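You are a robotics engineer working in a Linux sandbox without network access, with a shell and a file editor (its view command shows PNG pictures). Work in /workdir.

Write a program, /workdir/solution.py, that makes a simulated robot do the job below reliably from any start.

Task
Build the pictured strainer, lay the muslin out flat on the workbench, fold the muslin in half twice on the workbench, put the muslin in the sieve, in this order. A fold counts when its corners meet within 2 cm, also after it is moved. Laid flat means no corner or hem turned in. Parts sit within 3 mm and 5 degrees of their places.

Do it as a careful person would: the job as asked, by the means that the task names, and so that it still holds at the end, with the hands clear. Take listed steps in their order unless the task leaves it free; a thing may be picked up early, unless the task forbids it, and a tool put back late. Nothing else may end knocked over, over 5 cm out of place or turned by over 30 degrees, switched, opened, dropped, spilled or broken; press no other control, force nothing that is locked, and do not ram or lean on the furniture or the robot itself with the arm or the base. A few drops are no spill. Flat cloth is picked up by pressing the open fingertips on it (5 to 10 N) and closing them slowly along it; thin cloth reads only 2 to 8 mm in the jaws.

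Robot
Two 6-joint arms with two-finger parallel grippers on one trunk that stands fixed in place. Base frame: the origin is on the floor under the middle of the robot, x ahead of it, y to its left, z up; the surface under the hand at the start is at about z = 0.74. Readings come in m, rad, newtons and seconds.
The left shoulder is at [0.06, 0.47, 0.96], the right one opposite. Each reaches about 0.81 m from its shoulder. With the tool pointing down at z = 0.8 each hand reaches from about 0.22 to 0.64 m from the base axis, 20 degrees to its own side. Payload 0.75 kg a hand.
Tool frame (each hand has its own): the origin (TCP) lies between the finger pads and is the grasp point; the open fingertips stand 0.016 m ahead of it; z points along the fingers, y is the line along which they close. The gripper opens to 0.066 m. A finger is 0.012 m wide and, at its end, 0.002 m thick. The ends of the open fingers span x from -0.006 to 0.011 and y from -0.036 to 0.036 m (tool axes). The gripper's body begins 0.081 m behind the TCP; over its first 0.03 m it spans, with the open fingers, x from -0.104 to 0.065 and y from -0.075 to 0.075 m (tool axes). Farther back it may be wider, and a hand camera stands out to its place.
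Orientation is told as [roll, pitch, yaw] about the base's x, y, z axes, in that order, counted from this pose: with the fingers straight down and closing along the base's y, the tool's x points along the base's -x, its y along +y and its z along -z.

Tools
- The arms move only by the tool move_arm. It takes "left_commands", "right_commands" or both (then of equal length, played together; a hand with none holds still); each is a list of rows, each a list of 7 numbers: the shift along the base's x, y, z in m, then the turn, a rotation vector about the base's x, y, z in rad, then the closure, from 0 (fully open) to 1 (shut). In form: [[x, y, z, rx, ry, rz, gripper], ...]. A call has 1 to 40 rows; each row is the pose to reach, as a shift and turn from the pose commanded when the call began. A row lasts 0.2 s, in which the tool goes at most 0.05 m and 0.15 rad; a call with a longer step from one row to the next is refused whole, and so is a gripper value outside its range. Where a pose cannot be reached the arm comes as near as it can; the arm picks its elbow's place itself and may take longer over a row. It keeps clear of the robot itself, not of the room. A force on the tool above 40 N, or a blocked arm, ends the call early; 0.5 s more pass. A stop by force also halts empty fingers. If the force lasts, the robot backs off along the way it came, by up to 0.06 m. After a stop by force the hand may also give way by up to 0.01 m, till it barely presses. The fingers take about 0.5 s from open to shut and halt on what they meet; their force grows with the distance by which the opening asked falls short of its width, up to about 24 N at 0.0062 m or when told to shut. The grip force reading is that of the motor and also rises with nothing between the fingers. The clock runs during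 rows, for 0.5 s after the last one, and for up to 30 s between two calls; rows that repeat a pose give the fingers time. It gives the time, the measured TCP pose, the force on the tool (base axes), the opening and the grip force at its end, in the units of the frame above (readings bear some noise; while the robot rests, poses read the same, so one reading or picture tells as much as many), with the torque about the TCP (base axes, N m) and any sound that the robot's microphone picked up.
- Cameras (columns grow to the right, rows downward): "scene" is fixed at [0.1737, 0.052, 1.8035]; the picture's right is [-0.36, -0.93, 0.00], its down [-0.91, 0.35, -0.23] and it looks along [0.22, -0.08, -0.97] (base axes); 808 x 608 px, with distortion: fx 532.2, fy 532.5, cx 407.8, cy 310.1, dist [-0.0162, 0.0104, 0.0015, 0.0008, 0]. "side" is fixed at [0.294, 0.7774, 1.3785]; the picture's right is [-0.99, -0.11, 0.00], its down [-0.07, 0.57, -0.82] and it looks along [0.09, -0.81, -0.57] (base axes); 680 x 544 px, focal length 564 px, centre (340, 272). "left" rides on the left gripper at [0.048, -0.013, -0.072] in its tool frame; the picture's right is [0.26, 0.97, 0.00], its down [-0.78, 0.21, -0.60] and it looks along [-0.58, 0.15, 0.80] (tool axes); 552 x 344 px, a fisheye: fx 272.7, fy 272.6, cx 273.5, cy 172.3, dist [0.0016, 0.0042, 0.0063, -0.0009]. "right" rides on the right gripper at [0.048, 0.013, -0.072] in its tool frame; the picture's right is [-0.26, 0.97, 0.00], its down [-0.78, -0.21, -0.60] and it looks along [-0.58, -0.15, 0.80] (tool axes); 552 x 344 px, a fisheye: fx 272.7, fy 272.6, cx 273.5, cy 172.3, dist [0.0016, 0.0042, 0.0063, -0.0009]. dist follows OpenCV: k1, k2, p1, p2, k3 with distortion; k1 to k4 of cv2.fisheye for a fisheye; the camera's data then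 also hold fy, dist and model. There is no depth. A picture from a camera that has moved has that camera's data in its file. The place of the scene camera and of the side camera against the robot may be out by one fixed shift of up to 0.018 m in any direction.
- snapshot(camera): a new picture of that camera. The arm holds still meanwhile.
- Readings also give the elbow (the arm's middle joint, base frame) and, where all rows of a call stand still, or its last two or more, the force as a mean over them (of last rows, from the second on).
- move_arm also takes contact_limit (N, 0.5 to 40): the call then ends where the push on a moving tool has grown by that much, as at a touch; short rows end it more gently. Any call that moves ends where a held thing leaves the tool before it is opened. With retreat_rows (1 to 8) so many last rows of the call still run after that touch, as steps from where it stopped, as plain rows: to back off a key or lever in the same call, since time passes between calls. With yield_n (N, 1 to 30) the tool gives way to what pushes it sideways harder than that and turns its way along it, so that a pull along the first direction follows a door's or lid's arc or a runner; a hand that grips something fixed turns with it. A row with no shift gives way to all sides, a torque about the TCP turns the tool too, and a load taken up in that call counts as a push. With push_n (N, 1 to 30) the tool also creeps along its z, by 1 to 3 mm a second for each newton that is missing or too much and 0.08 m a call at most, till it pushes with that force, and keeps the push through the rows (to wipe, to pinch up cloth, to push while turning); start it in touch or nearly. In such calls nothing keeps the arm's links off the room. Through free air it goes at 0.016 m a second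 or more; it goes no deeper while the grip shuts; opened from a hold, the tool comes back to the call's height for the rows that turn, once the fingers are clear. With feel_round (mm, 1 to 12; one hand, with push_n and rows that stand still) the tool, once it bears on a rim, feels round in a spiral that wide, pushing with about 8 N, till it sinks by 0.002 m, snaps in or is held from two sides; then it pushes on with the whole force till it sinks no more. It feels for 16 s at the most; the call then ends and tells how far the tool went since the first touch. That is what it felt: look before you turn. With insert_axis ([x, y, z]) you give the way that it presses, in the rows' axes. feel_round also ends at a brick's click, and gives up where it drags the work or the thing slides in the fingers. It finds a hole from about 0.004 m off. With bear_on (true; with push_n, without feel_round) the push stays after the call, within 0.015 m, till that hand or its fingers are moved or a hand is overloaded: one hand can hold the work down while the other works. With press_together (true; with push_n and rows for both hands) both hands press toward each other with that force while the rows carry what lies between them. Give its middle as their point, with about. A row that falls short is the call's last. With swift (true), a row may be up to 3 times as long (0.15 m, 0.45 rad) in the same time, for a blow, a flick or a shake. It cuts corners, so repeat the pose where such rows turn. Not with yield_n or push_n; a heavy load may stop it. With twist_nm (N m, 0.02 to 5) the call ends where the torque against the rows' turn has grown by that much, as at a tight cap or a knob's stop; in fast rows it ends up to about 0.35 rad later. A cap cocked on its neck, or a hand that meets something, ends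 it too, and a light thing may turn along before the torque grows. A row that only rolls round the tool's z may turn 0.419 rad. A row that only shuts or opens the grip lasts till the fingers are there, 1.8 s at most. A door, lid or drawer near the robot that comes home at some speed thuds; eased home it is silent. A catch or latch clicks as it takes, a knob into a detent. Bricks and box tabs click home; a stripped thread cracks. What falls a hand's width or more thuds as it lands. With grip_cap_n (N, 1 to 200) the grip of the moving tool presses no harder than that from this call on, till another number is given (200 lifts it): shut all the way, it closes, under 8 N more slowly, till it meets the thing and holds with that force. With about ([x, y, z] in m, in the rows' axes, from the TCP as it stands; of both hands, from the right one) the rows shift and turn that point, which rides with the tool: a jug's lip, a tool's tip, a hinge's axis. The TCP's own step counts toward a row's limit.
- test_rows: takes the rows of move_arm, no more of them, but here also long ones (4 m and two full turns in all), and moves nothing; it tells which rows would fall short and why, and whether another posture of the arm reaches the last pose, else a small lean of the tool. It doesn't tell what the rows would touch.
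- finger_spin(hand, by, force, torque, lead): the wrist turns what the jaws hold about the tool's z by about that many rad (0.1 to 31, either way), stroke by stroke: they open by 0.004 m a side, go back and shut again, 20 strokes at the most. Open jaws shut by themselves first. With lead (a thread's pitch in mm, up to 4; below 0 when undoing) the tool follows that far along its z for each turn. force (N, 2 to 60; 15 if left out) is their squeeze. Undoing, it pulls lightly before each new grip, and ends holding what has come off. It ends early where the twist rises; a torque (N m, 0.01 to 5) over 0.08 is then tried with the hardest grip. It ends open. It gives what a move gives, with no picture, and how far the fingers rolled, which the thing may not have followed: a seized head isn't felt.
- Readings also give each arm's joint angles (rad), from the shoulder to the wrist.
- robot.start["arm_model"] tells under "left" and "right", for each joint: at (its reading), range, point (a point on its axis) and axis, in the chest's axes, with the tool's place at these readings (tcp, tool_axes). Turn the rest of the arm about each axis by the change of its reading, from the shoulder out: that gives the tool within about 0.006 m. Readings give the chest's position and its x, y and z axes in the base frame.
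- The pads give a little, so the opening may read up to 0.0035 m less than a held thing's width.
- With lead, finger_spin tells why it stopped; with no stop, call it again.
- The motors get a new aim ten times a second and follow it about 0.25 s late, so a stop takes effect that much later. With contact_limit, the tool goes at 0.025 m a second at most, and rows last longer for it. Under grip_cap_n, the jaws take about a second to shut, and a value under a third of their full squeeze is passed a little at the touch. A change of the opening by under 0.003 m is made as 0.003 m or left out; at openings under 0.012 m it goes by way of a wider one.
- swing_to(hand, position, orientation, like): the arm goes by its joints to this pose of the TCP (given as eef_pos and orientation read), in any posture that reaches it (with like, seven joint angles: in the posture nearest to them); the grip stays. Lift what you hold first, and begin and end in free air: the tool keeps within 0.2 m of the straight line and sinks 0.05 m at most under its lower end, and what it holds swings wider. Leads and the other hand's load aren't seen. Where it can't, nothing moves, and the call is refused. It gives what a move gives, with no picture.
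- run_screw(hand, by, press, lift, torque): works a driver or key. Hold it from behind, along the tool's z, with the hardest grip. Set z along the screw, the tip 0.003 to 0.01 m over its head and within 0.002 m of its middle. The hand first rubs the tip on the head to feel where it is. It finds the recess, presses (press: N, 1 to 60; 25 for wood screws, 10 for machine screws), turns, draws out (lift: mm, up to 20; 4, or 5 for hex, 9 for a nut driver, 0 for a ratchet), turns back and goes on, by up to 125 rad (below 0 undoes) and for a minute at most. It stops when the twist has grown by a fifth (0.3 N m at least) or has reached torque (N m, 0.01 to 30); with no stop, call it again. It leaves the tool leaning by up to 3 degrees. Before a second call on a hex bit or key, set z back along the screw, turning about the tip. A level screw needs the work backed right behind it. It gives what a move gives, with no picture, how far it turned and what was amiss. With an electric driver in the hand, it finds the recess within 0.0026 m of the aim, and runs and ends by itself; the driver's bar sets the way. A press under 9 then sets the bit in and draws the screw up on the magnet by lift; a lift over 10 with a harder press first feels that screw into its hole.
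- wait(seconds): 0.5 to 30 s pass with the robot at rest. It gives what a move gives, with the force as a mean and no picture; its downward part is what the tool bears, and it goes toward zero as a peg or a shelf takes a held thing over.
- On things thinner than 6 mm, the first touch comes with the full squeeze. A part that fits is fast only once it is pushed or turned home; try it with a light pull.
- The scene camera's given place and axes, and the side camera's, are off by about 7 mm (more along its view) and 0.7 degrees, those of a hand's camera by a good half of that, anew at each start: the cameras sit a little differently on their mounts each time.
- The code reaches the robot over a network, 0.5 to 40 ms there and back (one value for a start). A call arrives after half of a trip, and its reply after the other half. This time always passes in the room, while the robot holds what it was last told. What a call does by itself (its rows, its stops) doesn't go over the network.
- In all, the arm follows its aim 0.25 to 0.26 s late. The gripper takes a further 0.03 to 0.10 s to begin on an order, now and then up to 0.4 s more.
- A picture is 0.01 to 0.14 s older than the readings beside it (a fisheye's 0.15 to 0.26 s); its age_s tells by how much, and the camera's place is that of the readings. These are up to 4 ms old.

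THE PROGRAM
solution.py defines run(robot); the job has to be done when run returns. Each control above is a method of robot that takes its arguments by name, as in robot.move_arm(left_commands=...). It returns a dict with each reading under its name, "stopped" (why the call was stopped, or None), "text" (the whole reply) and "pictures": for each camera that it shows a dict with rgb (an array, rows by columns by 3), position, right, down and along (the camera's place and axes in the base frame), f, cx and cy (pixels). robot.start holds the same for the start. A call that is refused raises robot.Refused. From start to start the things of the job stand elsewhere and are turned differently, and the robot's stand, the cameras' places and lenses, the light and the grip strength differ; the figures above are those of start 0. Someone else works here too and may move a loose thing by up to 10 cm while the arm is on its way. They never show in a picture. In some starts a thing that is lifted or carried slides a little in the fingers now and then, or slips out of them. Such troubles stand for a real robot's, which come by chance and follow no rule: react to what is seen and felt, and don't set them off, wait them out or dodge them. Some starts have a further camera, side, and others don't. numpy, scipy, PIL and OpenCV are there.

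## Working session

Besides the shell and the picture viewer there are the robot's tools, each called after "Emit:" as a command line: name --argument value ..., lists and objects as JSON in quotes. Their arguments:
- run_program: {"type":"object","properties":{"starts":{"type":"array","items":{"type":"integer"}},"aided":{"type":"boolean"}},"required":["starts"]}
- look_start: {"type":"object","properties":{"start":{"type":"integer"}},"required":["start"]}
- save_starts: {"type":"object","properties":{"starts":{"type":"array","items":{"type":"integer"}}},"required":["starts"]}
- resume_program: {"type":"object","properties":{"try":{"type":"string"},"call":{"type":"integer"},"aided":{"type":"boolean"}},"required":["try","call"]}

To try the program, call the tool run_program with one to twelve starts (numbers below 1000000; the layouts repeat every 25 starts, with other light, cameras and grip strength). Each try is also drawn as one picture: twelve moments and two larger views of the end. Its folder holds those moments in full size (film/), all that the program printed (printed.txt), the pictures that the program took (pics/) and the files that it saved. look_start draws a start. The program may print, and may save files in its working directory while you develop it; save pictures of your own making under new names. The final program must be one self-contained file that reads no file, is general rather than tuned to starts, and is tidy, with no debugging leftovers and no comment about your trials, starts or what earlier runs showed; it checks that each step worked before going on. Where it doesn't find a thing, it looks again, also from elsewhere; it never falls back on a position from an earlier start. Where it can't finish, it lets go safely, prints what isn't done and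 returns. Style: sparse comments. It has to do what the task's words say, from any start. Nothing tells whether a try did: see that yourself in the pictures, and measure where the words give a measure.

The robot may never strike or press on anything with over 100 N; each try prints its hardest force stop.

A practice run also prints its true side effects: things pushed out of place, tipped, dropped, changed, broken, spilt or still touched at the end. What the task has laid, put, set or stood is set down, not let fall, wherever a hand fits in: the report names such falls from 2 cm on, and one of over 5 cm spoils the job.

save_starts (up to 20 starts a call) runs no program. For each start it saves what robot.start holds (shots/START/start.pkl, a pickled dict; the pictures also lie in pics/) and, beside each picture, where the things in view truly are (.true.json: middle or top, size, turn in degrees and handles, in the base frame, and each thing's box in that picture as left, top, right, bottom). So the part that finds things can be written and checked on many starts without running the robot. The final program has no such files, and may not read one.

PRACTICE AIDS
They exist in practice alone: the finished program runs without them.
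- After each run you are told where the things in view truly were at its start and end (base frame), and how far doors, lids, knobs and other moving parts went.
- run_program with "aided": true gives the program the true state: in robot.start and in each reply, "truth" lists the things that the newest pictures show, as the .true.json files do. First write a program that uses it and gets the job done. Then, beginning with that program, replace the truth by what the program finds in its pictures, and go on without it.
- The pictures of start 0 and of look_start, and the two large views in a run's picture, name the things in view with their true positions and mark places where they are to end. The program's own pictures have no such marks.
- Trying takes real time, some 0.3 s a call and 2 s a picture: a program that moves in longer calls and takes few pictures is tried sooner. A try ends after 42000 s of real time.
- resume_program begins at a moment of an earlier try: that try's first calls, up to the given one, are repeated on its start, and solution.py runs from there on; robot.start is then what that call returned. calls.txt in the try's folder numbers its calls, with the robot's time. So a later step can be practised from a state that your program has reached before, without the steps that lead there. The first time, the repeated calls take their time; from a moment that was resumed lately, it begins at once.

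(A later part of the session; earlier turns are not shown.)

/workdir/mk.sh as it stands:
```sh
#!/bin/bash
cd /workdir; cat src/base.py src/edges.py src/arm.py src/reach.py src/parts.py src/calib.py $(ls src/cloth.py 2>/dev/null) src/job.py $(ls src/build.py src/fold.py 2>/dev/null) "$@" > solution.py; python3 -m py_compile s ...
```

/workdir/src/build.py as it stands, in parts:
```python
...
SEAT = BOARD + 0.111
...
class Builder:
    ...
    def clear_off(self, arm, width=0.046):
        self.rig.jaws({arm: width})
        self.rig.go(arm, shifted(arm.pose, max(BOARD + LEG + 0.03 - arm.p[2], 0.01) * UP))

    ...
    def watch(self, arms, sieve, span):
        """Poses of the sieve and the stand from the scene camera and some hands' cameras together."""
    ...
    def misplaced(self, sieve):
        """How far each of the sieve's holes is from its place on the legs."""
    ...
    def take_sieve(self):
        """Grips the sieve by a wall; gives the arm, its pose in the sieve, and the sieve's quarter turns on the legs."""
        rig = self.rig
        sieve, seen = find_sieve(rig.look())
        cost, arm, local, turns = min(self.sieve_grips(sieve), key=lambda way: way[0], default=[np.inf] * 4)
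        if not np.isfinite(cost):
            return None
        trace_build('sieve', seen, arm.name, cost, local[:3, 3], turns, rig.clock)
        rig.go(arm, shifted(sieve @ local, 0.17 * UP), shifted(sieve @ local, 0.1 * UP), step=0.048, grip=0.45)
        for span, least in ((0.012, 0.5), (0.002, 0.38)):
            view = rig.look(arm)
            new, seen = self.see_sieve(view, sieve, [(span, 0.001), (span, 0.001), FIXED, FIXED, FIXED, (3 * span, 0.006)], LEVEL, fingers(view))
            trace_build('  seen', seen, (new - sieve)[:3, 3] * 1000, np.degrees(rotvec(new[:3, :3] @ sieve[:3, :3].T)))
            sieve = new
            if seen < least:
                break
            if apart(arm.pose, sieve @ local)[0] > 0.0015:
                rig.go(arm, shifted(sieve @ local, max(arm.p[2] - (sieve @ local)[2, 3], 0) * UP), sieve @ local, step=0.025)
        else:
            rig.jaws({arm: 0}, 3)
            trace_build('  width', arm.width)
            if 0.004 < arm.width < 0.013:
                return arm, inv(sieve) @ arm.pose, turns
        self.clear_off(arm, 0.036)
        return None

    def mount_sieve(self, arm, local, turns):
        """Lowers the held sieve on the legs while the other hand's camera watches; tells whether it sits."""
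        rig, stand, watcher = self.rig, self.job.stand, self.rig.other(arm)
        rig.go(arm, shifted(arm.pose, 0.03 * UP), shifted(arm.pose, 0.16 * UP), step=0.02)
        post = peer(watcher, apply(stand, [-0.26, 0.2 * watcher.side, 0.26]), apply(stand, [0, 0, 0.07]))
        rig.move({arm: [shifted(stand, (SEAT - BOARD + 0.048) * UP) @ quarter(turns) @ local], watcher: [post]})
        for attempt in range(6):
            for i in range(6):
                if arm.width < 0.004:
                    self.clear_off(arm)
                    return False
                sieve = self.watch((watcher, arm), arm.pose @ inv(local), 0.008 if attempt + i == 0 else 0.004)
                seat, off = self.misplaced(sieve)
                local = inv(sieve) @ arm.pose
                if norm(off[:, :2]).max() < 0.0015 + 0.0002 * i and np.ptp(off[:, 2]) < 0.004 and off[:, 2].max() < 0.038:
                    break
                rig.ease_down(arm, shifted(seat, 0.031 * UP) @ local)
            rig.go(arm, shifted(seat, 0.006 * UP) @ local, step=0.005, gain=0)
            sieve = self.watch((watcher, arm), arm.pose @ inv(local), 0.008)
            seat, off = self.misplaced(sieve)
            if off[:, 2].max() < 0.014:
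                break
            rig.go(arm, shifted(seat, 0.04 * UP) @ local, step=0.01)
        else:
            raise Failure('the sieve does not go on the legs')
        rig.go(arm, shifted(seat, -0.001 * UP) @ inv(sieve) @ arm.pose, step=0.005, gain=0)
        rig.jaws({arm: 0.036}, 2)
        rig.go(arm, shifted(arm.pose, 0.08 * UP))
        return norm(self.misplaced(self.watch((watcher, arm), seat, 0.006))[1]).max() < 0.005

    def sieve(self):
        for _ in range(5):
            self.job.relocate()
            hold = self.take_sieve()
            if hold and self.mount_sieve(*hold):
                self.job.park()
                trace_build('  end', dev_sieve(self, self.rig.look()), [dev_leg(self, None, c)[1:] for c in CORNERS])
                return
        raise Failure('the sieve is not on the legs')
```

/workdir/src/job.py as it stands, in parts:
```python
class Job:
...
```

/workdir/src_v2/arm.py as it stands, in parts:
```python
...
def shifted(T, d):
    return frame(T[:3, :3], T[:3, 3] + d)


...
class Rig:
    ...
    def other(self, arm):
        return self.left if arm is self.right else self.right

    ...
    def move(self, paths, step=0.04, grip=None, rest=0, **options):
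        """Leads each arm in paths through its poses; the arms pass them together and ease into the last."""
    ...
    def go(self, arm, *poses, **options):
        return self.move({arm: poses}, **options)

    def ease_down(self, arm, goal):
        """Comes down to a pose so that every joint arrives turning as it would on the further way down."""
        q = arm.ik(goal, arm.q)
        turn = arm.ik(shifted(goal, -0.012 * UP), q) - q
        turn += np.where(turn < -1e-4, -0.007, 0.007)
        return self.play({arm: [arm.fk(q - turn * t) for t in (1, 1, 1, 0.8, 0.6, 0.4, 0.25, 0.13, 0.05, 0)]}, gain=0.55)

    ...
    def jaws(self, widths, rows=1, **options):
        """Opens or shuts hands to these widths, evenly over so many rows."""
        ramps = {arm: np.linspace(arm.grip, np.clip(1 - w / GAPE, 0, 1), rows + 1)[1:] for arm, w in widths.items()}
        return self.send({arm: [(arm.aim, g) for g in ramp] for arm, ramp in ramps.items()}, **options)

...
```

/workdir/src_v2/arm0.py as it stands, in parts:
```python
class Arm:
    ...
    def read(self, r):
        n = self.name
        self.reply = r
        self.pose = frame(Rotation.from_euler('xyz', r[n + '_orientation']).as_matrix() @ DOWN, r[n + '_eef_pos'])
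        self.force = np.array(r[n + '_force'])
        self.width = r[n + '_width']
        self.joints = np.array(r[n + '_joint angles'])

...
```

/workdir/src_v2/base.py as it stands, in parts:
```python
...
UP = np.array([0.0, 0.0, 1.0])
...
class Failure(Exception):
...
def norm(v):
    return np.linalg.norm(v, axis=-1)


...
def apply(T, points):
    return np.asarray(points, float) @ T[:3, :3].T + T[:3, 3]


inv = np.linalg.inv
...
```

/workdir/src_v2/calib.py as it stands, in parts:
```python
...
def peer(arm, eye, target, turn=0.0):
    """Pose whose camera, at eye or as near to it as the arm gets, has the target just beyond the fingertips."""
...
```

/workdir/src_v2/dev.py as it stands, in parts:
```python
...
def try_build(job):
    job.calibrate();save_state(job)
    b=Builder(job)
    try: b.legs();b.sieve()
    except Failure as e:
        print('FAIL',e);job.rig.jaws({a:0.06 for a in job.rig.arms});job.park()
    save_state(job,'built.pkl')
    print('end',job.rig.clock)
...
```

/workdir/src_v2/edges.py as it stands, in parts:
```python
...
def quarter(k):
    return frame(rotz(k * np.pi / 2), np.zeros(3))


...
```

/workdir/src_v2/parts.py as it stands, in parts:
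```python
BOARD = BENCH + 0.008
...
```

```bash
cd /workdir && python3 - <<'E'
import re
s=open('src/build.py').read()
s=s.replace("((0.012, 0.5), (0.002, 0.38))","((0.012, 0.5), (0.002, 0.3))")
a=s.index("    def mount_sieve");b=s.index("    def sieve(self)")
s=s[:a]+'''    def lower_sieve(self, arms, local):
        """Lines the held sieve up over the legs and lowers it part of the way; gives its seat, its offsets and the hand's pose in it."""
        arm = arms[1]
        for i in range(6):
            sieve = self.watch(arms, arm.pose @ inv(local), 0.004 if i else 0.008)
            seat, off = self.misplaced(sieve)
            local = inv(sieve) @ arm.pose
            if norm(off[:, :2]).max() < 0.0015 + 0.0002 * i and np.ptp(off[:, 2]) < 0.004 and off[:, 2].max() < 0.038:
                break
            self.rig.ease_down(arm, shifted(seat, 0.031 * UP) @ local)
        self.rig.go(arm, shifted(seat, 0.006 * UP) @ local, step=0.005, gain=0)
        sieve = self.watch(arms, arm.pose @ inv(local), 0.008)
        return *self.misplaced(sieve), inv(sieve) @ arm.pose

    def mount_sieve(self, arm, local, turns):
        """Sets the held sieve on the legs while the other hand's camera watches; tells whether it sits."""
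        rig, stand, watcher = self.rig, self.job.stand, self.rig.other(arm)
        rig.go(arm, shifted(arm.pose, 0.03 * UP), shifted(arm.pose, 0.16 * UP), step=0.02)
        post = peer(watcher, apply(stand, [-0.26, 0.2 * watcher.side, 0.26]), apply(stand, [0, 0, 0.07]))
        rig.move({arm: [shifted(stand, (SEAT - BOARD + 0.048) * UP) @ quarter(turns) @ local], watcher: [post]})
        for _ in range(7):
            if arm.width < 0.004:
                break
            seat, off, local = self.lower_sieve((watcher, arm), local)
            if off[:, 2].max() < 0.014:
                rig.go(arm, shifted(seat, -0.001 * UP) @ local, step=0.005, gain=0)
                rig.jaws({arm: 0.036}, 2)
                rig.go(arm, shifted(arm.pose, 0.08 * UP))
                sieve = self.watch((watcher, arm), seat, 0.006)
                seat, off = self.misplaced(sieve)
                if np.abs(off[:, 2]).max() < 0.006 and norm(off).max() < 0.009:
                    return True
                rig.go(arm, sieve @ local, step=0.025)
                rig.jaws({arm: 0}, 3)
            rig.go(arm, shifted(arm.pose, 0.025 * UP), shifted(seat, 0.04 * UP) @ local, step=0.01)
        else:
            raise Failure('the sieve does not go on the legs')
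        self.clear_off(arm)
        return False

'''+s[b:]
open('src/build.py','w').write(s)
E
cat > src/exp17.py <<'E'

def run(robot):
    job=Job(robot)
    try_build(job)
E
./mk.sh src/dev.py src/exp17.py && cat src/parts.py | sed -n 1,175p; cat bl.sh
```

```text
BOARD = BENCH + 0.008
SOCKET, SOCKET_TOP = 0.0884, 0.0293
SOCKET_FLOOR = 0.006
LEG, LEG_BODY, LEG_RADIUS = 0.125, 0.1073, 0.01
SIEVE, SIEVE_TALL, SIEVE_WALL, MESH = 0.1065, 0.048, 0.009, 0.024
FIXED = (0, 1)
ROOM = Plan([0.16, -0.8], [0.84, 0.8], 0.004)


def level(x, z=0.0):
    return frame(rotz(x[2]), [x[0], x[1], z])


def flat(T):
    return np.array([T[0, 3], T[1, 3], heading(T[:, 0])])


def stand_outline():
    hole, ring = circle([SOCKET, SOCKET, SOCKET_TOP], 0.0105, RISE), circle([SOCKET, SOCKET, SOCKET_TOP], 0.0168, RISE)
    ring.out *= -1
    rings = [o.moved(quarter(k)) for k in range(4) for o in (hole, ring)]
    return Outline.join(rings + [square(0.1061, 0.0046, RISE, 0.035, 16), square(0.0702, 0.0463, RIDGE, 0.022, 16)])


def board_outline():
    u, w, z = 0.156, 0.2365, 0.0102
    rack = [[-0.1465, 0.058, z], [-0.1465, -0.178, z], [-0.1065, -0.178, z], [-0.1065, 0.058, z]]
    return Outline.join([line([-u, -w, 0], [-u, w, 0], [-1, 0, 0], STEP, 30), line([-u, -w, 0], [u, -w, 0], [0, -1, 0], STEP, 24),
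                         line([u, -w, 0], [u, 0, 0], [1, 0, 0], STEP, 16), line([-u, w, 0], [0.07 - u, w, 0], [0, 1, 0], STEP, 12),
                         line(rack[0], rack[1], [-1, 0, 0], RISE, 20), line(rack[1], rack[2], [0, -1, 0], RISE, 5),
                         line(rack[2], rack[3], [1, 0, 0], RISE, 20), line(rack[3], rack[0], [0, 1, 0], RISE, 5)])


def sieve_outline(eye):
    """Edges of a sieve that stands on the origin, as seen from an eye."""
    parts, inner = [], SIEVE - SIEVE_WALL
    for k in range(4):
        out = apply(inv(quarter(k)), eye)[0]
        edges = [(SIEVE, SIEVE_TALL), (inner, SIEVE_TALL)] + [(SIEVE - 0.001, 0.0)] * int(out > SIEVE + 0.04)
        edges += [(inner, MESH)] * int(out < inner - 0.08)
        parts += [line([half, 0.005 - half, z], [half, half - 0.005, z], [1, 0, 0], STEP, 30).moved(quarter(k)) for half, z in edges]
    return Outline.join(parts)


def leg_outline(eye, buried=0.0):
    """Edges of a leg that stands on the origin, as seen from an eye: its sides, its top and its foot."""
    lines = []
    for radius, low, high, n in ((LEG_RADIUS, buried + 0.003, 0.058, 22), (LEG_RADIUS, 0.072, 0.103, 20), (0.005, 0.109, 0.117, 8)):
        for s in (-1, 1):
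            out = at(toward(heading(eye) + s * np.arccos(min(radius / norm(eye[:2]), 1))), 0.0)
            lines.append(line(radius * out + low * UP, radius * out + high * UP, out, STEP, n))
    top, foot = circle(LEG_BODY * UP, LEG_RADIUS, STEP, 48), circle(np.zeros(3), LEG_RADIUS, RISE, 64)
    foot.out *= -1
    top = top[top.out[:, :2] @ unit(eye[:2]) > (-0.6 if eye[2] > LEG_BODY + 0.02 else 0.2)]
    return Outline.join(lines[:4]), Outline.join([top, *lines[4:]]), foot[(foot.out[:, :2] @ unit(eye[:2]) < -0.35) & (buried == 0)]


def fit_leg(view, leg, pivot, shift, slide, tilt, buried=0.0):
    """A leg's pose near a guess, searched by shifts, slides along its axis and tilts about a point on it; and the share seen."""
    hidden, mid, top = fingers(view), frame(np.eye(3), pivot * UP), frame(np.eye(3), LEG_BODY * UP)

    def edges():
        return leg_outline(apply(inv(leg), view.eye), buried)

    def scan(outline, moves):
        score = sweep(view, inv(view.pose) @ leg @ np.array(moves), outline, hidden)
        return leg @ moves[np.argmax(score - 0.015 * np.abs(np.linspace(-1, 1, len(moves))))]

    grid = [(shift[0], 0.001), (shift[1], 0.001), FIXED, (tilt[0], 0.02), (tilt[1], 0.02), FIXED]
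    sigma = [0.005, 0.005, 1e-4, tilt[0] + 0.01, tilt[1] + 0.01, 1e-4]
    leg = settle_on(view, edges()[0].moved(inv(mid)), leg @ mid, sigma, grid, hidden, (5, 3, 2))[0] @ inv(mid)
    leg = scan(edges()[1], [frame(np.eye(3), d * UP) for d in np.arange(-slide, slide, 0.0003)])
    if not buried:
        axis = unit(np.cross(UP, apply(inv(leg), view.eye)))
        leg = scan(edges()[2], [top @ nudge([0, 0, 0, *(a * axis)]) @ inv(top) for a in np.arange(-0.07, 0.07, 0.002)])
    T, seen = settle_on(view, Outline.join(edges()).moved(inv(mid)), leg @ mid, [0.002] * 3 + [0.02, 0.02, 1e-4], [FIXED] * 6, hidden, (3, 2))
    return T @ inv(mid), seen


def cover(view, points, mask=None):
    """Adds the hull of some points to a mask."""
    mask = np.zeros((view.h, view.w), np.uint8) if mask is None else mask
    hull = cv2.convexHull(np.clip(view.project(points), -3000, 3000).astype(np.int32))
    cv2.fillConvexPoly(mask, hull, 1)
    cv2.polylines(mask, [hull], True, 1, 5)
    return mask


def leg_hull(T):
    return apply(T, np.vstack([circle(z * UP, LEG_RADIUS + 0.001, STEP, 12).points for z in (0, 0.06, LEG)]))


def settle_on(view, outline, T, sigma, grid, hidden=None, reaches=(4, 3, 2)):
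    """Pose of an outline near T, and the share of its edges in view that agree. The search starts from a grid of nudges."""
    axes = [np.arange(-span, span + 1e-9, step) for span, step in grid]
    x = np.stack(np.meshgrid(*axes), -1).reshape(-1, 6)
    poses = np.tile(np.eye(4), (len(x), 1, 1))
    poses[:, :3, :3], poses[:, :3, 3] = rot(x[:, 3:]), x[:, :3]
    base = inv(view.pose) @ T
    best = x[np.argmax(sweep(view, base @ poses, outline[::2], hidden))]
    x, _, found = refine([(view, outline, hidden, lambda x: base @ nudge(x))], best, sigma, reaches)
    px, _, visible = trace(view, base @ nudge(x), outline)
    if hidden is not None:
        visible &= sample(hidden, px[None])[0] == 0
    return T @ nudge(x), len(found[0][0]) / max(visible.sum(), 0.25 * len(outline))


STAND_EDGES, BOARD_EDGES = stand_outline(), board_outline()


def tints(view):
    """Redness, blueness and brightness of each pixel, counted from those of the green bench."""
    if not hasattr(view, 'tint'):
        log = np.log(cv2.GaussianBlur(view.rgb.astype(np.float32), (0, 0), 0.8) + 8)
        t = np.dstack([log[..., 0] - log[..., 1], log[..., 2] - log[..., 1], log[..., 1]])
        green = (t[..., 0] + t[..., 1] < -0.17) & (t[..., 0] < -0.05) & (t[..., 1] < 0.05) & (t[..., 2] > 4.0)
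        view.tint = t - (np.median(t[green], 0) if green.sum() > 500 else np.float32([-0.2, -0.14, 5.0]))
    return view.tint


def ramp(value, low, high):
    return np.clip((value - low) / (high - low), 0, 1)


def disc_mean(image, inner, outer):
    n = int(outer / ROOM.step) + 1
    r = np.hypot(*np.mgrid[-n:n + 1, -n:n + 1]) * ROOM.step
    kernel = ((r >= inner) & (r <= outer)).astype(np.float32)
    return cv2.filter2D(image.astype(np.float32), -1, kernel / kernel.sum(), borderType=cv2.BORDER_CONSTANT)


def peak(score):
    return ROOM.world(np.unravel_index(np.argmax(score), score.shape)[::-1])


def locate(view, outline, guess, z, span, turn, hidden=None, step=0.003):
    """Level pose of an outline near a guess, and the share of its edges that were seen."""
    shifts, turns = np.arange(-span, span + 1e-6, step), np.arange(-turn, turn + 1e-6, step * 10)
    grid = np.stack(np.meshgrid(shifts, shifts, turns), -1).reshape(-1, 3) + guess
    poses = np.tile(frame(np.eye(3), z * UP), (len(grid), 1, 1))
    poses[:, :3, :3], poses[:, :2, 3] = rot(grid[:, 2:] * UP), grid[:, :2]
    eye = inv(view.pose)
    best = grid[np.argmax(sweep(view, eye @ poses, outline[::3], hidden))]
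    x, _, found = refine([(view, outline, hidden, lambda x: eye @ level(best + x, z))], np.zeros(3), [0.01, 0.01, 0.1], (3, 2, 2))
    return level(best + x, z), len(found[0][0]) / len(outline)


def upright(T):
    """The same square with its axes nearest to the robot's."""
    x = flat(T)
    return level([x[0], x[1], wrap(x[2], np.pi / 2)], T[2, 3])


def find_stand(view):
    a, b, _ = ROOM.draw(view, BOARD + 0.03, tints(view)).transpose(2, 0, 1)
    steel = ramp(a, 0.05, 0.1) * ramp(a, 0.3, 0.24) * ramp(b, -0.05, 0.02)
    wood = ramp(a, 0.24, 0.3) * ramp(b, -0.5, -0.35)
    guess = peak(disc_mean(steel, 0, 0.06) * disc_mean(wood, 0.085, 0.12))
    T, seen = locate(view, STAND_EDGES, [*guess, 0], BOARD, 0.021, np.pi / 4)
    return upright(T), seen


def find_sieve(view, z=BOARD):
    a, b, _ = ROOM.draw(view, z + 0.035, tints(view)).transpose(2, 0, 1)
    straw = ramp(a, 0.22, 0.3) * ramp(b, -0.22, -0.32) * ramp(b, -0.85, -0.7)
    guess = peak(disc_mean(straw, 0, 0.11) - 0.5 * disc_mean(straw, 0.14, 0.16))
    T = level([*guess, 0], z)
    for span, turn in ((0.021, np.pi / 4), (0.012, 0.06)):
        T, seen = locate(view, sieve_outline(apply(inv(T), view.eye)), flat(T), z, span, turn, step=span / 7)
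    return upright(T), seen
#!/bin/bash
# brief build log
for r in "$@"; do ./lg.sh $r | awk '/^==/{printf "\n%s ",$2} /^corner/{printf "\n  %s %s: ",substr($4,1,1),$5} /hover/{printf "h"} /probe/{printf "p(%s ",$4} /planted/{s=$0;sub(/.*planted/,"",s);printf "%s",s} /^sieve/{printf "\n  sieve %s %s ",$3,$4} /watch/{printf "w"} /lost|FAIL|STOP|end/{printf " | %s",$0}'; done; echo
```

Emit:
run_program --starts '[1,3,4,7,6,8,10,12]' --aided true

```text
start 1: the program ran to its end; ended at 385 s after 344 calls; force stops 0; side effects: none; picture: runs/028_start1/film.png
truly, at the start (base frame, m): bamboo leg middle [0.395, 0.148, 0.81], turned 85.0 degrees; bamboo leg middle [0.391, 0.088, 0.81], turned 85.0 degrees; bamboo leg middle [0.386, 0.028, 0.81], turned 85.0 degrees; bamboo leg middle [0.381, -0.032, 0.81], turned 85.0 degrees; sieve middle [0.58, 0.251, 0.772], turned -92.0 degrees; muslin middle [0.426, -0.311, 0.761], its own corners [[0.517, -0.313, 0.748], [0.454, -0.26, 0.741], [0.347, -0.268, 0.742], [0.426, -0.421, 0.747]], 22% lying open; workbench top [0.63, -0.288, 0.74], turned 85.0 degrees; sieve top [0.58, 0.251, 0.772], turned 88.0 degrees; parts board middle [0.518, 0.108, 0.75], turned -95.0 degrees; drip stand middle [0.543, -0.015, 0.771], turned -95.0 degrees
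truly, at the end (base frame, m): bamboo leg middle [0.637, 0.066, 0.816], turned 138.0 degrees; bamboo leg middle [0.504, 0.13, 0.758], turned -81.0 degrees; bamboo leg middle [0.447, -0.095, 0.816], turned 74.0 degrees; bamboo leg middle [0.622, -0.11, 0.816], turned 66.0 degrees; sieve middle [0.542, -0.015, 0.883], turned -95.0 degrees; muslin middle [0.426, -0.311, 0.761], its own corners [[0.517, -0.313, 0.748], [0.454, -0.26, 0.741], [0.347, -0.268, 0.742], [0.426, -0.421, 0.747]], 22% lying open; workbench top [0.63, -0.288, 0.74], turned 85.0 degrees; sieve top [0.542, -0.015, 0.883], turned 85.0 degrees; basket middle [0.382, -0.639, 0.765], turned -95.0 degrees

start 3: the program ran to its end; ended at 261 s after 223 calls; force stops 0; side effects: none; picture: runs/028_start3/film.png
truly, at the start (base frame, m): bamboo leg middle [0.389, 0.159, 0.81], turned 90.0 degrees; bamboo leg middle [0.389, 0.099, 0.81], turned 90.0 degrees; bamboo leg middle [0.39, 0.039, 0.81], turned 90.0 degrees; bamboo leg middle [0.39, -0.021, 0.81], turned 90.0 degrees; sieve middle [0.617, 0.281, 0.772], turned -86.0 degrees; muslin middle [0.439, -0.291, 0.76], its own corners [[0.523, -0.286, 0.746], [0.464, -0.236, 0.741], [0.362, -0.235, 0.741], [0.435, -0.39, 0.741]], 22% lying open; workbench top [0.66, -0.255, 0.74], turned 90.0 degrees; sieve top [0.617, 0.281, 0.772], turned 94.0 degrees; parts board middle [0.514, 0.13, 0.75], turned -90.0 degrees; drip stand middle [0.55, 0.01, 0.771], turned -90.0 degrees; basket middle [0.442, -0.626, 0.765], turned -90.0 degrees
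truly, at the end (base frame, m): bamboo leg middle [0.628, 0.103, 0.816], turned 150.0 degrees; bamboo leg middle [0.452, 0.097, 0.816], turned 93.0 degrees; bamboo leg middle [0.458, -0.079, 0.816], turned 76.0 degrees; bamboo leg middle [0.634, -0.073, 0.816], turned 108.0 degrees; sieve middle [0.543, 0.013, 0.883], turned -88.0 degrees; muslin middle [0.439, -0.291, 0.76], its own corners [[0.523, -0.286, 0.746], [0.464, -0.236, 0.741], [0.362, -0.235, 0.741], [0.435, -0.39, 0.741]], 22% lying open; workbench top [0.66, -0.255, 0.74], turned 90.0 degrees; sieve top [0.543, 0.013, 0.883], turned 92.0 degrees; basket middle [0.442, -0.626, 0.765], turned -90.0 degrees; folded yellow t-shirt middle [0.521, 0.581, 0.769], turned -89.0 degrees

start 4: the program ran to its end; ended at 286 s after 250 calls; force stops 0; side effects: none; picture: runs/028_start4/film.png
truly, at the start (base frame, m): bamboo leg middle [0.324, 0.265, 0.81], turned 93.0 degrees; bamboo leg middle [0.327, 0.205, 0.81], turned 93.0 degrees; bamboo leg middle [0.33, 0.145, 0.81], turned 93.0 degrees; bamboo leg middle [0.333, 0.086, 0.81], turned 93.0 degrees; sieve middle [0.48, 0.363, 0.772], turned -87.0 degrees; muslin middle [0.525, -0.177, 0.761], its own corners [[0.617, -0.199, 0.753], [0.577, -0.119, 0.74], [0.462, -0.1, 0.741], [0.528, -0.247, 0.741]], 23% lying open; workbench top [0.613, -0.136, 0.74], turned 93.0 degrees; sieve top [0.48, 0.363, 0.772], turned 93.0 degrees; drip stand middle [0.491, 0.123, 0.771], turned -87.0 degrees; parts board middle [0.451, 0.241, 0.75], turned -87.0 degrees; leaflet middle [0.779, 0.214, 0.873], turned -76.0 degrees
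truly, at the end (base frame, m): bamboo leg middle [0.578, 0.039, 0.816], turned 149.0 degrees; bamboo leg middle [0.569, 0.215, 0.816], turned 111.0 degrees; bamboo leg middle [0.285, -0.116, 0.75], turned -153.0 degrees; bamboo leg middle [0.393, 0.206, 0.816], turned 111.0 degrees; sieve middle [0.485, 0.122, 0.883], turned -87.0 degrees; muslin middle [0.525, -0.177, 0.761], its own corners [[0.617, -0.199, 0.753], [0.577, -0.119, 0.74], [0.462, -0.1, 0.741], [0.528, -0.247, 0.741]], 23% lying open; workbench top [0.613, -0.136, 0.74], turned 93.0 degrees; sieve top [0.485, 0.122, 0.883], turned 93.0 degrees; basket middle [0.412, -0.516, 0.765], turned -87.0 degrees; folded yellow t-shirt middle [0.437, 0.692, 0.769], turned -86.0 degrees; folded yellow t-shirt middle [0.454, 0.698, 0.749], turned -89.0 degrees

start 7: the program ran to its end; ended at 252 s after 207 calls; force stops 0; side effects: none; picture: runs/028_start7/film.png
truly, at the start (base frame, m): bamboo leg middle [0.333, 0.177, 0.81], turned 92.0 degrees; bamboo leg middle [0.335, 0.117, 0.81], turned 92.0 degrees; bamboo leg middle [0.338, 0.057, 0.81], turned 92.0 degrees; bamboo leg middle [0.341, -0.003, 0.81], turned 92.0 degrees; sieve middle [0.527, 0.3, 0.772], turned -179.0 degrees; muslin middle [0.421, -0.257, 0.759], its own corners [[0.503, -0.301, 0.753], [0.475, -0.23, 0.741], [0.354, -0.194, 0.743], [0.378, -0.354, 0.741]], 24% lying open; workbench top [0.62, -0.226, 0.74], turned 92.0 degrees; sieve top [0.527, 0.3, 0.772], turned 1.0 degrees; parts board middle [0.459, 0.152, 0.75], turned -88.0 degrees; drip stand middle [0.499, 0.034, 0.771], turned -88.0 degrees; basket middle [0.417, -0.605, 0.765], turned -88.0 degrees; steel platter middle [0.592, -0.598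, 0.752], turned -88.0 degrees
truly, at the end (base frame, m): bamboo leg middle [0.575, 0.132, 0.816], turned 158.0 degrees; bamboo leg middle [0.4, 0.118, 0.816], turned 100.0 degrees; bamboo leg middle [0.414, -0.058, 0.816], turned 80.0 degrees; bamboo leg middle [0.589, -0.043, 0.816], turned 44.0 degrees; sieve middle [0.494, 0.037, 0.883], turned -175.0 degrees; muslin middle [0.421, -0.257, 0.759], its own corners [[0.503, -0.301, 0.753], [0.475, -0.23, 0.741], [0.354, -0.194, 0.743], [0.378, -0.354, 0.741]], 24% lying open; workbench top [0.62, -0.226, 0.74], turned 92.0 degrees; sieve top [0.494, 0.037, 0.883], turned 95.0 degrees; basket middle [0.417, -0.605, 0.765], turned -88.0 degrees; folded yellow t-shirt middle [0.448, 0.603, 0.769], turned -86.0 degrees; folded yellow t-shirt middle [0.465, 0.609, 0.749], turned -89.0 degrees

start 6: the program ran to its end; ended at 203 s after 163 calls; force stops 0; side effects: none; picture: runs/028_start6/film.png
truly, at the start (base frame, m): bamboo leg middle [0.317, 0.139, 0.81], turned 94.0 degrees; bamboo leg middle [0.321, 0.079, 0.81], turned 94.0 degrees; bamboo leg middle [0.325, 0.02, 0.81], turned 94.0 degrees; bamboo leg middle [0.328, -0.04, 0.81], turned 94.0 degrees; sieve middle [0.471, 0.239, 0.772], turned -86.0 degrees; muslin middle [0.464, -0.278, 0.761], its own corners [[0.551, -0.231, 0.747], [0.47, -0.208, 0.741], [0.379, -0.236, 0.746], [0.506, -0.35, 0.741]], 20% lying open; workbench top [0.612, -0.258, 0.74], turned 94.0 degrees; sieve top [0.471, 0.239, 0.772], turned 94.0 degrees; parts board middle [0.444, 0.117, 0.75], turned -86.0 degrees; drip stand middle [0.486, 0.0, 0.771], turned -86.0 degrees; basket middle [0.417, -0.641, 0.765], turned -86.0 degrees; steel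 platter middle [0.591, -0.63, 0.752], turned -86.0 degrees
truly, at the end (base frame, m): bamboo leg middle [0.566, 0.095, 0.816], turned 158.0 degrees; bamboo leg middle [0.391, 0.083, 0.816], turned 101.0 degrees; bamboo leg middle [0.403, -0.093, 0.816], turned 86.0 degrees; bamboo leg middle [0.579, -0.08, 0.816], turned 72.0 degrees; sieve middle [0.484, 0.0, 0.883], turned -86.0 degrees; muslin middle [0.464, -0.278, 0.761], its own corners [[0.551, -0.231, 0.747], [0.47, -0.208, 0.741], [0.379, -0.236, 0.746], [0.506, -0.35, 0.741]], 20% lying open; workbench top [0.612, -0.258, 0.74], turned 94.0 degrees; sieve top [0.484, 0.0, 0.883], turned 94.0 degrees; folded yellow t-shirt middle [0.424, 0.568, 0.769], turned -85.0 degrees; basket middle [0.417, -0.641, 0.765], turned -86.0 degrees; folded yellow t-shirt middle [0.44, 0.574, 0.749], turned -88.0 degrees

start 8: the program ran to its end; ended at 258 s after 214 calls; force stops 0; side effects: none; picture: runs/028_start8/film.png
truly, at the start (base frame, m): bamboo leg middle [0.353, 0.195, 0.81], turned 87.0 degrees; bamboo leg middle [0.35, 0.135, 0.81], turned 87.0 degrees; bamboo leg middle [0.347, 0.075, 0.81], turned 87.0 degrees; bamboo leg middle [0.344, 0.015, 0.81], turned 87.0 degrees; sieve middle [0.571, 0.295, 0.772], turned -1.0 degrees; muslin middle [0.395, -0.225, 0.758], its own corners [[0.486, -0.234, 0.744], [0.445, -0.159, 0.741], [0.325, -0.15, 0.741], [0.392, -0.32, 0.741]], 24% lying open; workbench top [0.6, -0.234, 0.74], turned 87.0 degrees; sieve top [0.571, 0.295, 0.772], turned 179.0 degrees; drip stand middle [0.505, 0.036, 0.771], turned -93.0 degrees; parts board middle [0.477, 0.158, 0.75], turned -93.0 degrees; leaflet middle [0.814, -0.119, 0.873],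 turned -87.0 degrees; basket middle [0.361, -0.592, 0.765], turned -93.0 degrees; steel platter middle [0.536, -0.601, 0.752], turned -93.0 degrees
truly, at the end (base frame, m): bamboo leg middle [0.593, 0.123, 0.816], turned 140.0 degrees; bamboo leg middle [0.418, 0.131, 0.816], turned 81.0 degrees; bamboo leg middle [0.409, -0.045, 0.816], turned 76.0 degrees; bamboo leg middle [0.585, -0.053, 0.816], turned 66.0 degrees; sieve middle [0.502, 0.038, 0.883], turned -3.0 degrees; muslin middle [0.395, -0.225, 0.758], its own corners [[0.486, -0.234, 0.744], [0.445, -0.159, 0.741], [0.325, -0.15, 0.741], [0.392, -0.32, 0.741]], 24% lying open; workbench top [0.6, -0.234, 0.74], turned 87.0 degrees; sieve top [0.502, 0.038, 0.883], turned 87.0 degrees; basket middle [0.361, -0.592, 0.765], turned -93.0 degrees; folded yellow t-shirt middle [0.51, 0.608, 0.769], turned -92.0 degrees

start 10: the program ran to its end; ended at 254 s after 216 calls; force stops 0; side effects: none; picture: runs/028_start10/film.png
truly, at the start (base frame, m): bamboo leg middle [0.309, 0.25, 0.81], turned 92.0 degrees; bamboo leg middle [0.311, 0.19, 0.81], turned 92.0 degrees; bamboo leg middle [0.313, 0.13, 0.81], turned 92.0 degrees; bamboo leg middle [0.315, 0.07, 0.81], turned 92.0 degrees; sieve middle [0.451, 0.341, 0.772], turned -172.0 degrees; muslin middle [0.469, -0.16, 0.757], its own corners [[0.566, -0.152, 0.741], [0.506, -0.091, 0.741], [0.41, -0.083, 0.742], [0.453, -0.269, 0.743]], 27% lying open; workbench top [0.593, -0.155, 0.74], turned 92.0 degrees; sieve top [0.451, 0.341, 0.772], turned 8.0 degrees; drip stand middle [0.474, 0.106, 0.771], turned -88.0 degrees; parts board middle [0.435, 0.224, 0.75], turned -88.0 degrees
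truly, at the end (base frame, m): bamboo leg middle [0.567, 0.019, 0.817], turned 148.0 degrees; bamboo leg middle [0.561, 0.195, 0.816], turned 114.0 degrees; bamboo leg middle [0.385, 0.189, 0.816], turned 102.0 degrees; bamboo leg middle [0.391, 0.013, 0.816], turned 83.0 degrees; sieve middle [0.476, 0.104, 0.883], turned -178.0 degrees; muslin middle [0.469, -0.16, 0.757], its own corners [[0.566, -0.152, 0.741], [0.506, -0.091, 0.741], [0.41, -0.083, 0.742], [0.453, -0.269, 0.743]], 27% lying open; workbench top [0.593, -0.155, 0.74], turned 92.0 degrees; sieve top [0.476, 0.104, 0.883], turned 92.0 degrees; basket middle [0.387, -0.533, 0.765], turned -88.0 degrees; folded yellow t-shirt middle [0.427, 0.675, 0.769], turned -87.0 degrees; folded yellow t-shirt middle [0.444, 0.681, 0.749], turned -89.0 degrees

start 12: the program ran to its end; ended at 205 s after 170 calls; force stops 0; side effects: none; picture: runs/028_start12/film.png
truly, at the start (base frame, m): bamboo leg middle [0.353, 0.161, 0.81], turned 86.0 degrees; bamboo leg middle [0.348, 0.101, 0.81], turned 86.0 degrees; bamboo leg middle [0.344, 0.041, 0.81], turned 86.0 degrees; bamboo leg middle [0.339, -0.018, 0.81], turned 86.0 degrees; sieve middle [0.515, 0.276, 0.772], turned -7.0 degrees; muslin middle [0.388, -0.271, 0.76], its own corners [[0.469, -0.305, 0.743], [0.452, -0.231, 0.741], [0.343, -0.184, 0.741], [0.37, -0.362, 0.741]], 23% lying open; workbench top [0.589, -0.273, 0.74], turned 86.0 degrees; sieve top [0.515, 0.276, 0.772], turned 173.0 degrees; drip stand middle [0.501, -0.001, 0.771], turned -94.0 degrees; parts board middle [0.475, 0.122, 0.75], turned -94.0 degrees; leaflet middle [0.751, -0.092, 0.873], turned -93.0 degrees
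truly, at the end (base frame, m): bamboo leg middle [0.591, 0.082, 0.816], turned 140.0 degrees; bamboo leg middle [0.416, 0.096, 0.816], turned 91.0 degrees; bamboo leg middle [0.403, -0.08, 0.816], turned 73.0 degrees; bamboo leg middle [0.578, -0.093, 0.816], turned 66.0 degrees; sieve middle [0.496, 0.001, 0.883], turned -4.0 degrees; muslin middle [0.388, -0.271, 0.76], its own corners [[0.469, -0.305, 0.743], [0.452, -0.231, 0.741], [0.343, -0.184, 0.741], [0.37, -0.362, 0.741]], 23% lying open; workbench top [0.589, -0.273, 0.74], turned 86.0 degrees; sieve top [0.496, 0.001, 0.883], turned 86.0 degrees; basket middle [0.342, -0.625, 0.765], turned -94.0 degrees; folded yellow t-shirt middle [0.518, 0.571, 0.769], turned -93.0 degrees
```

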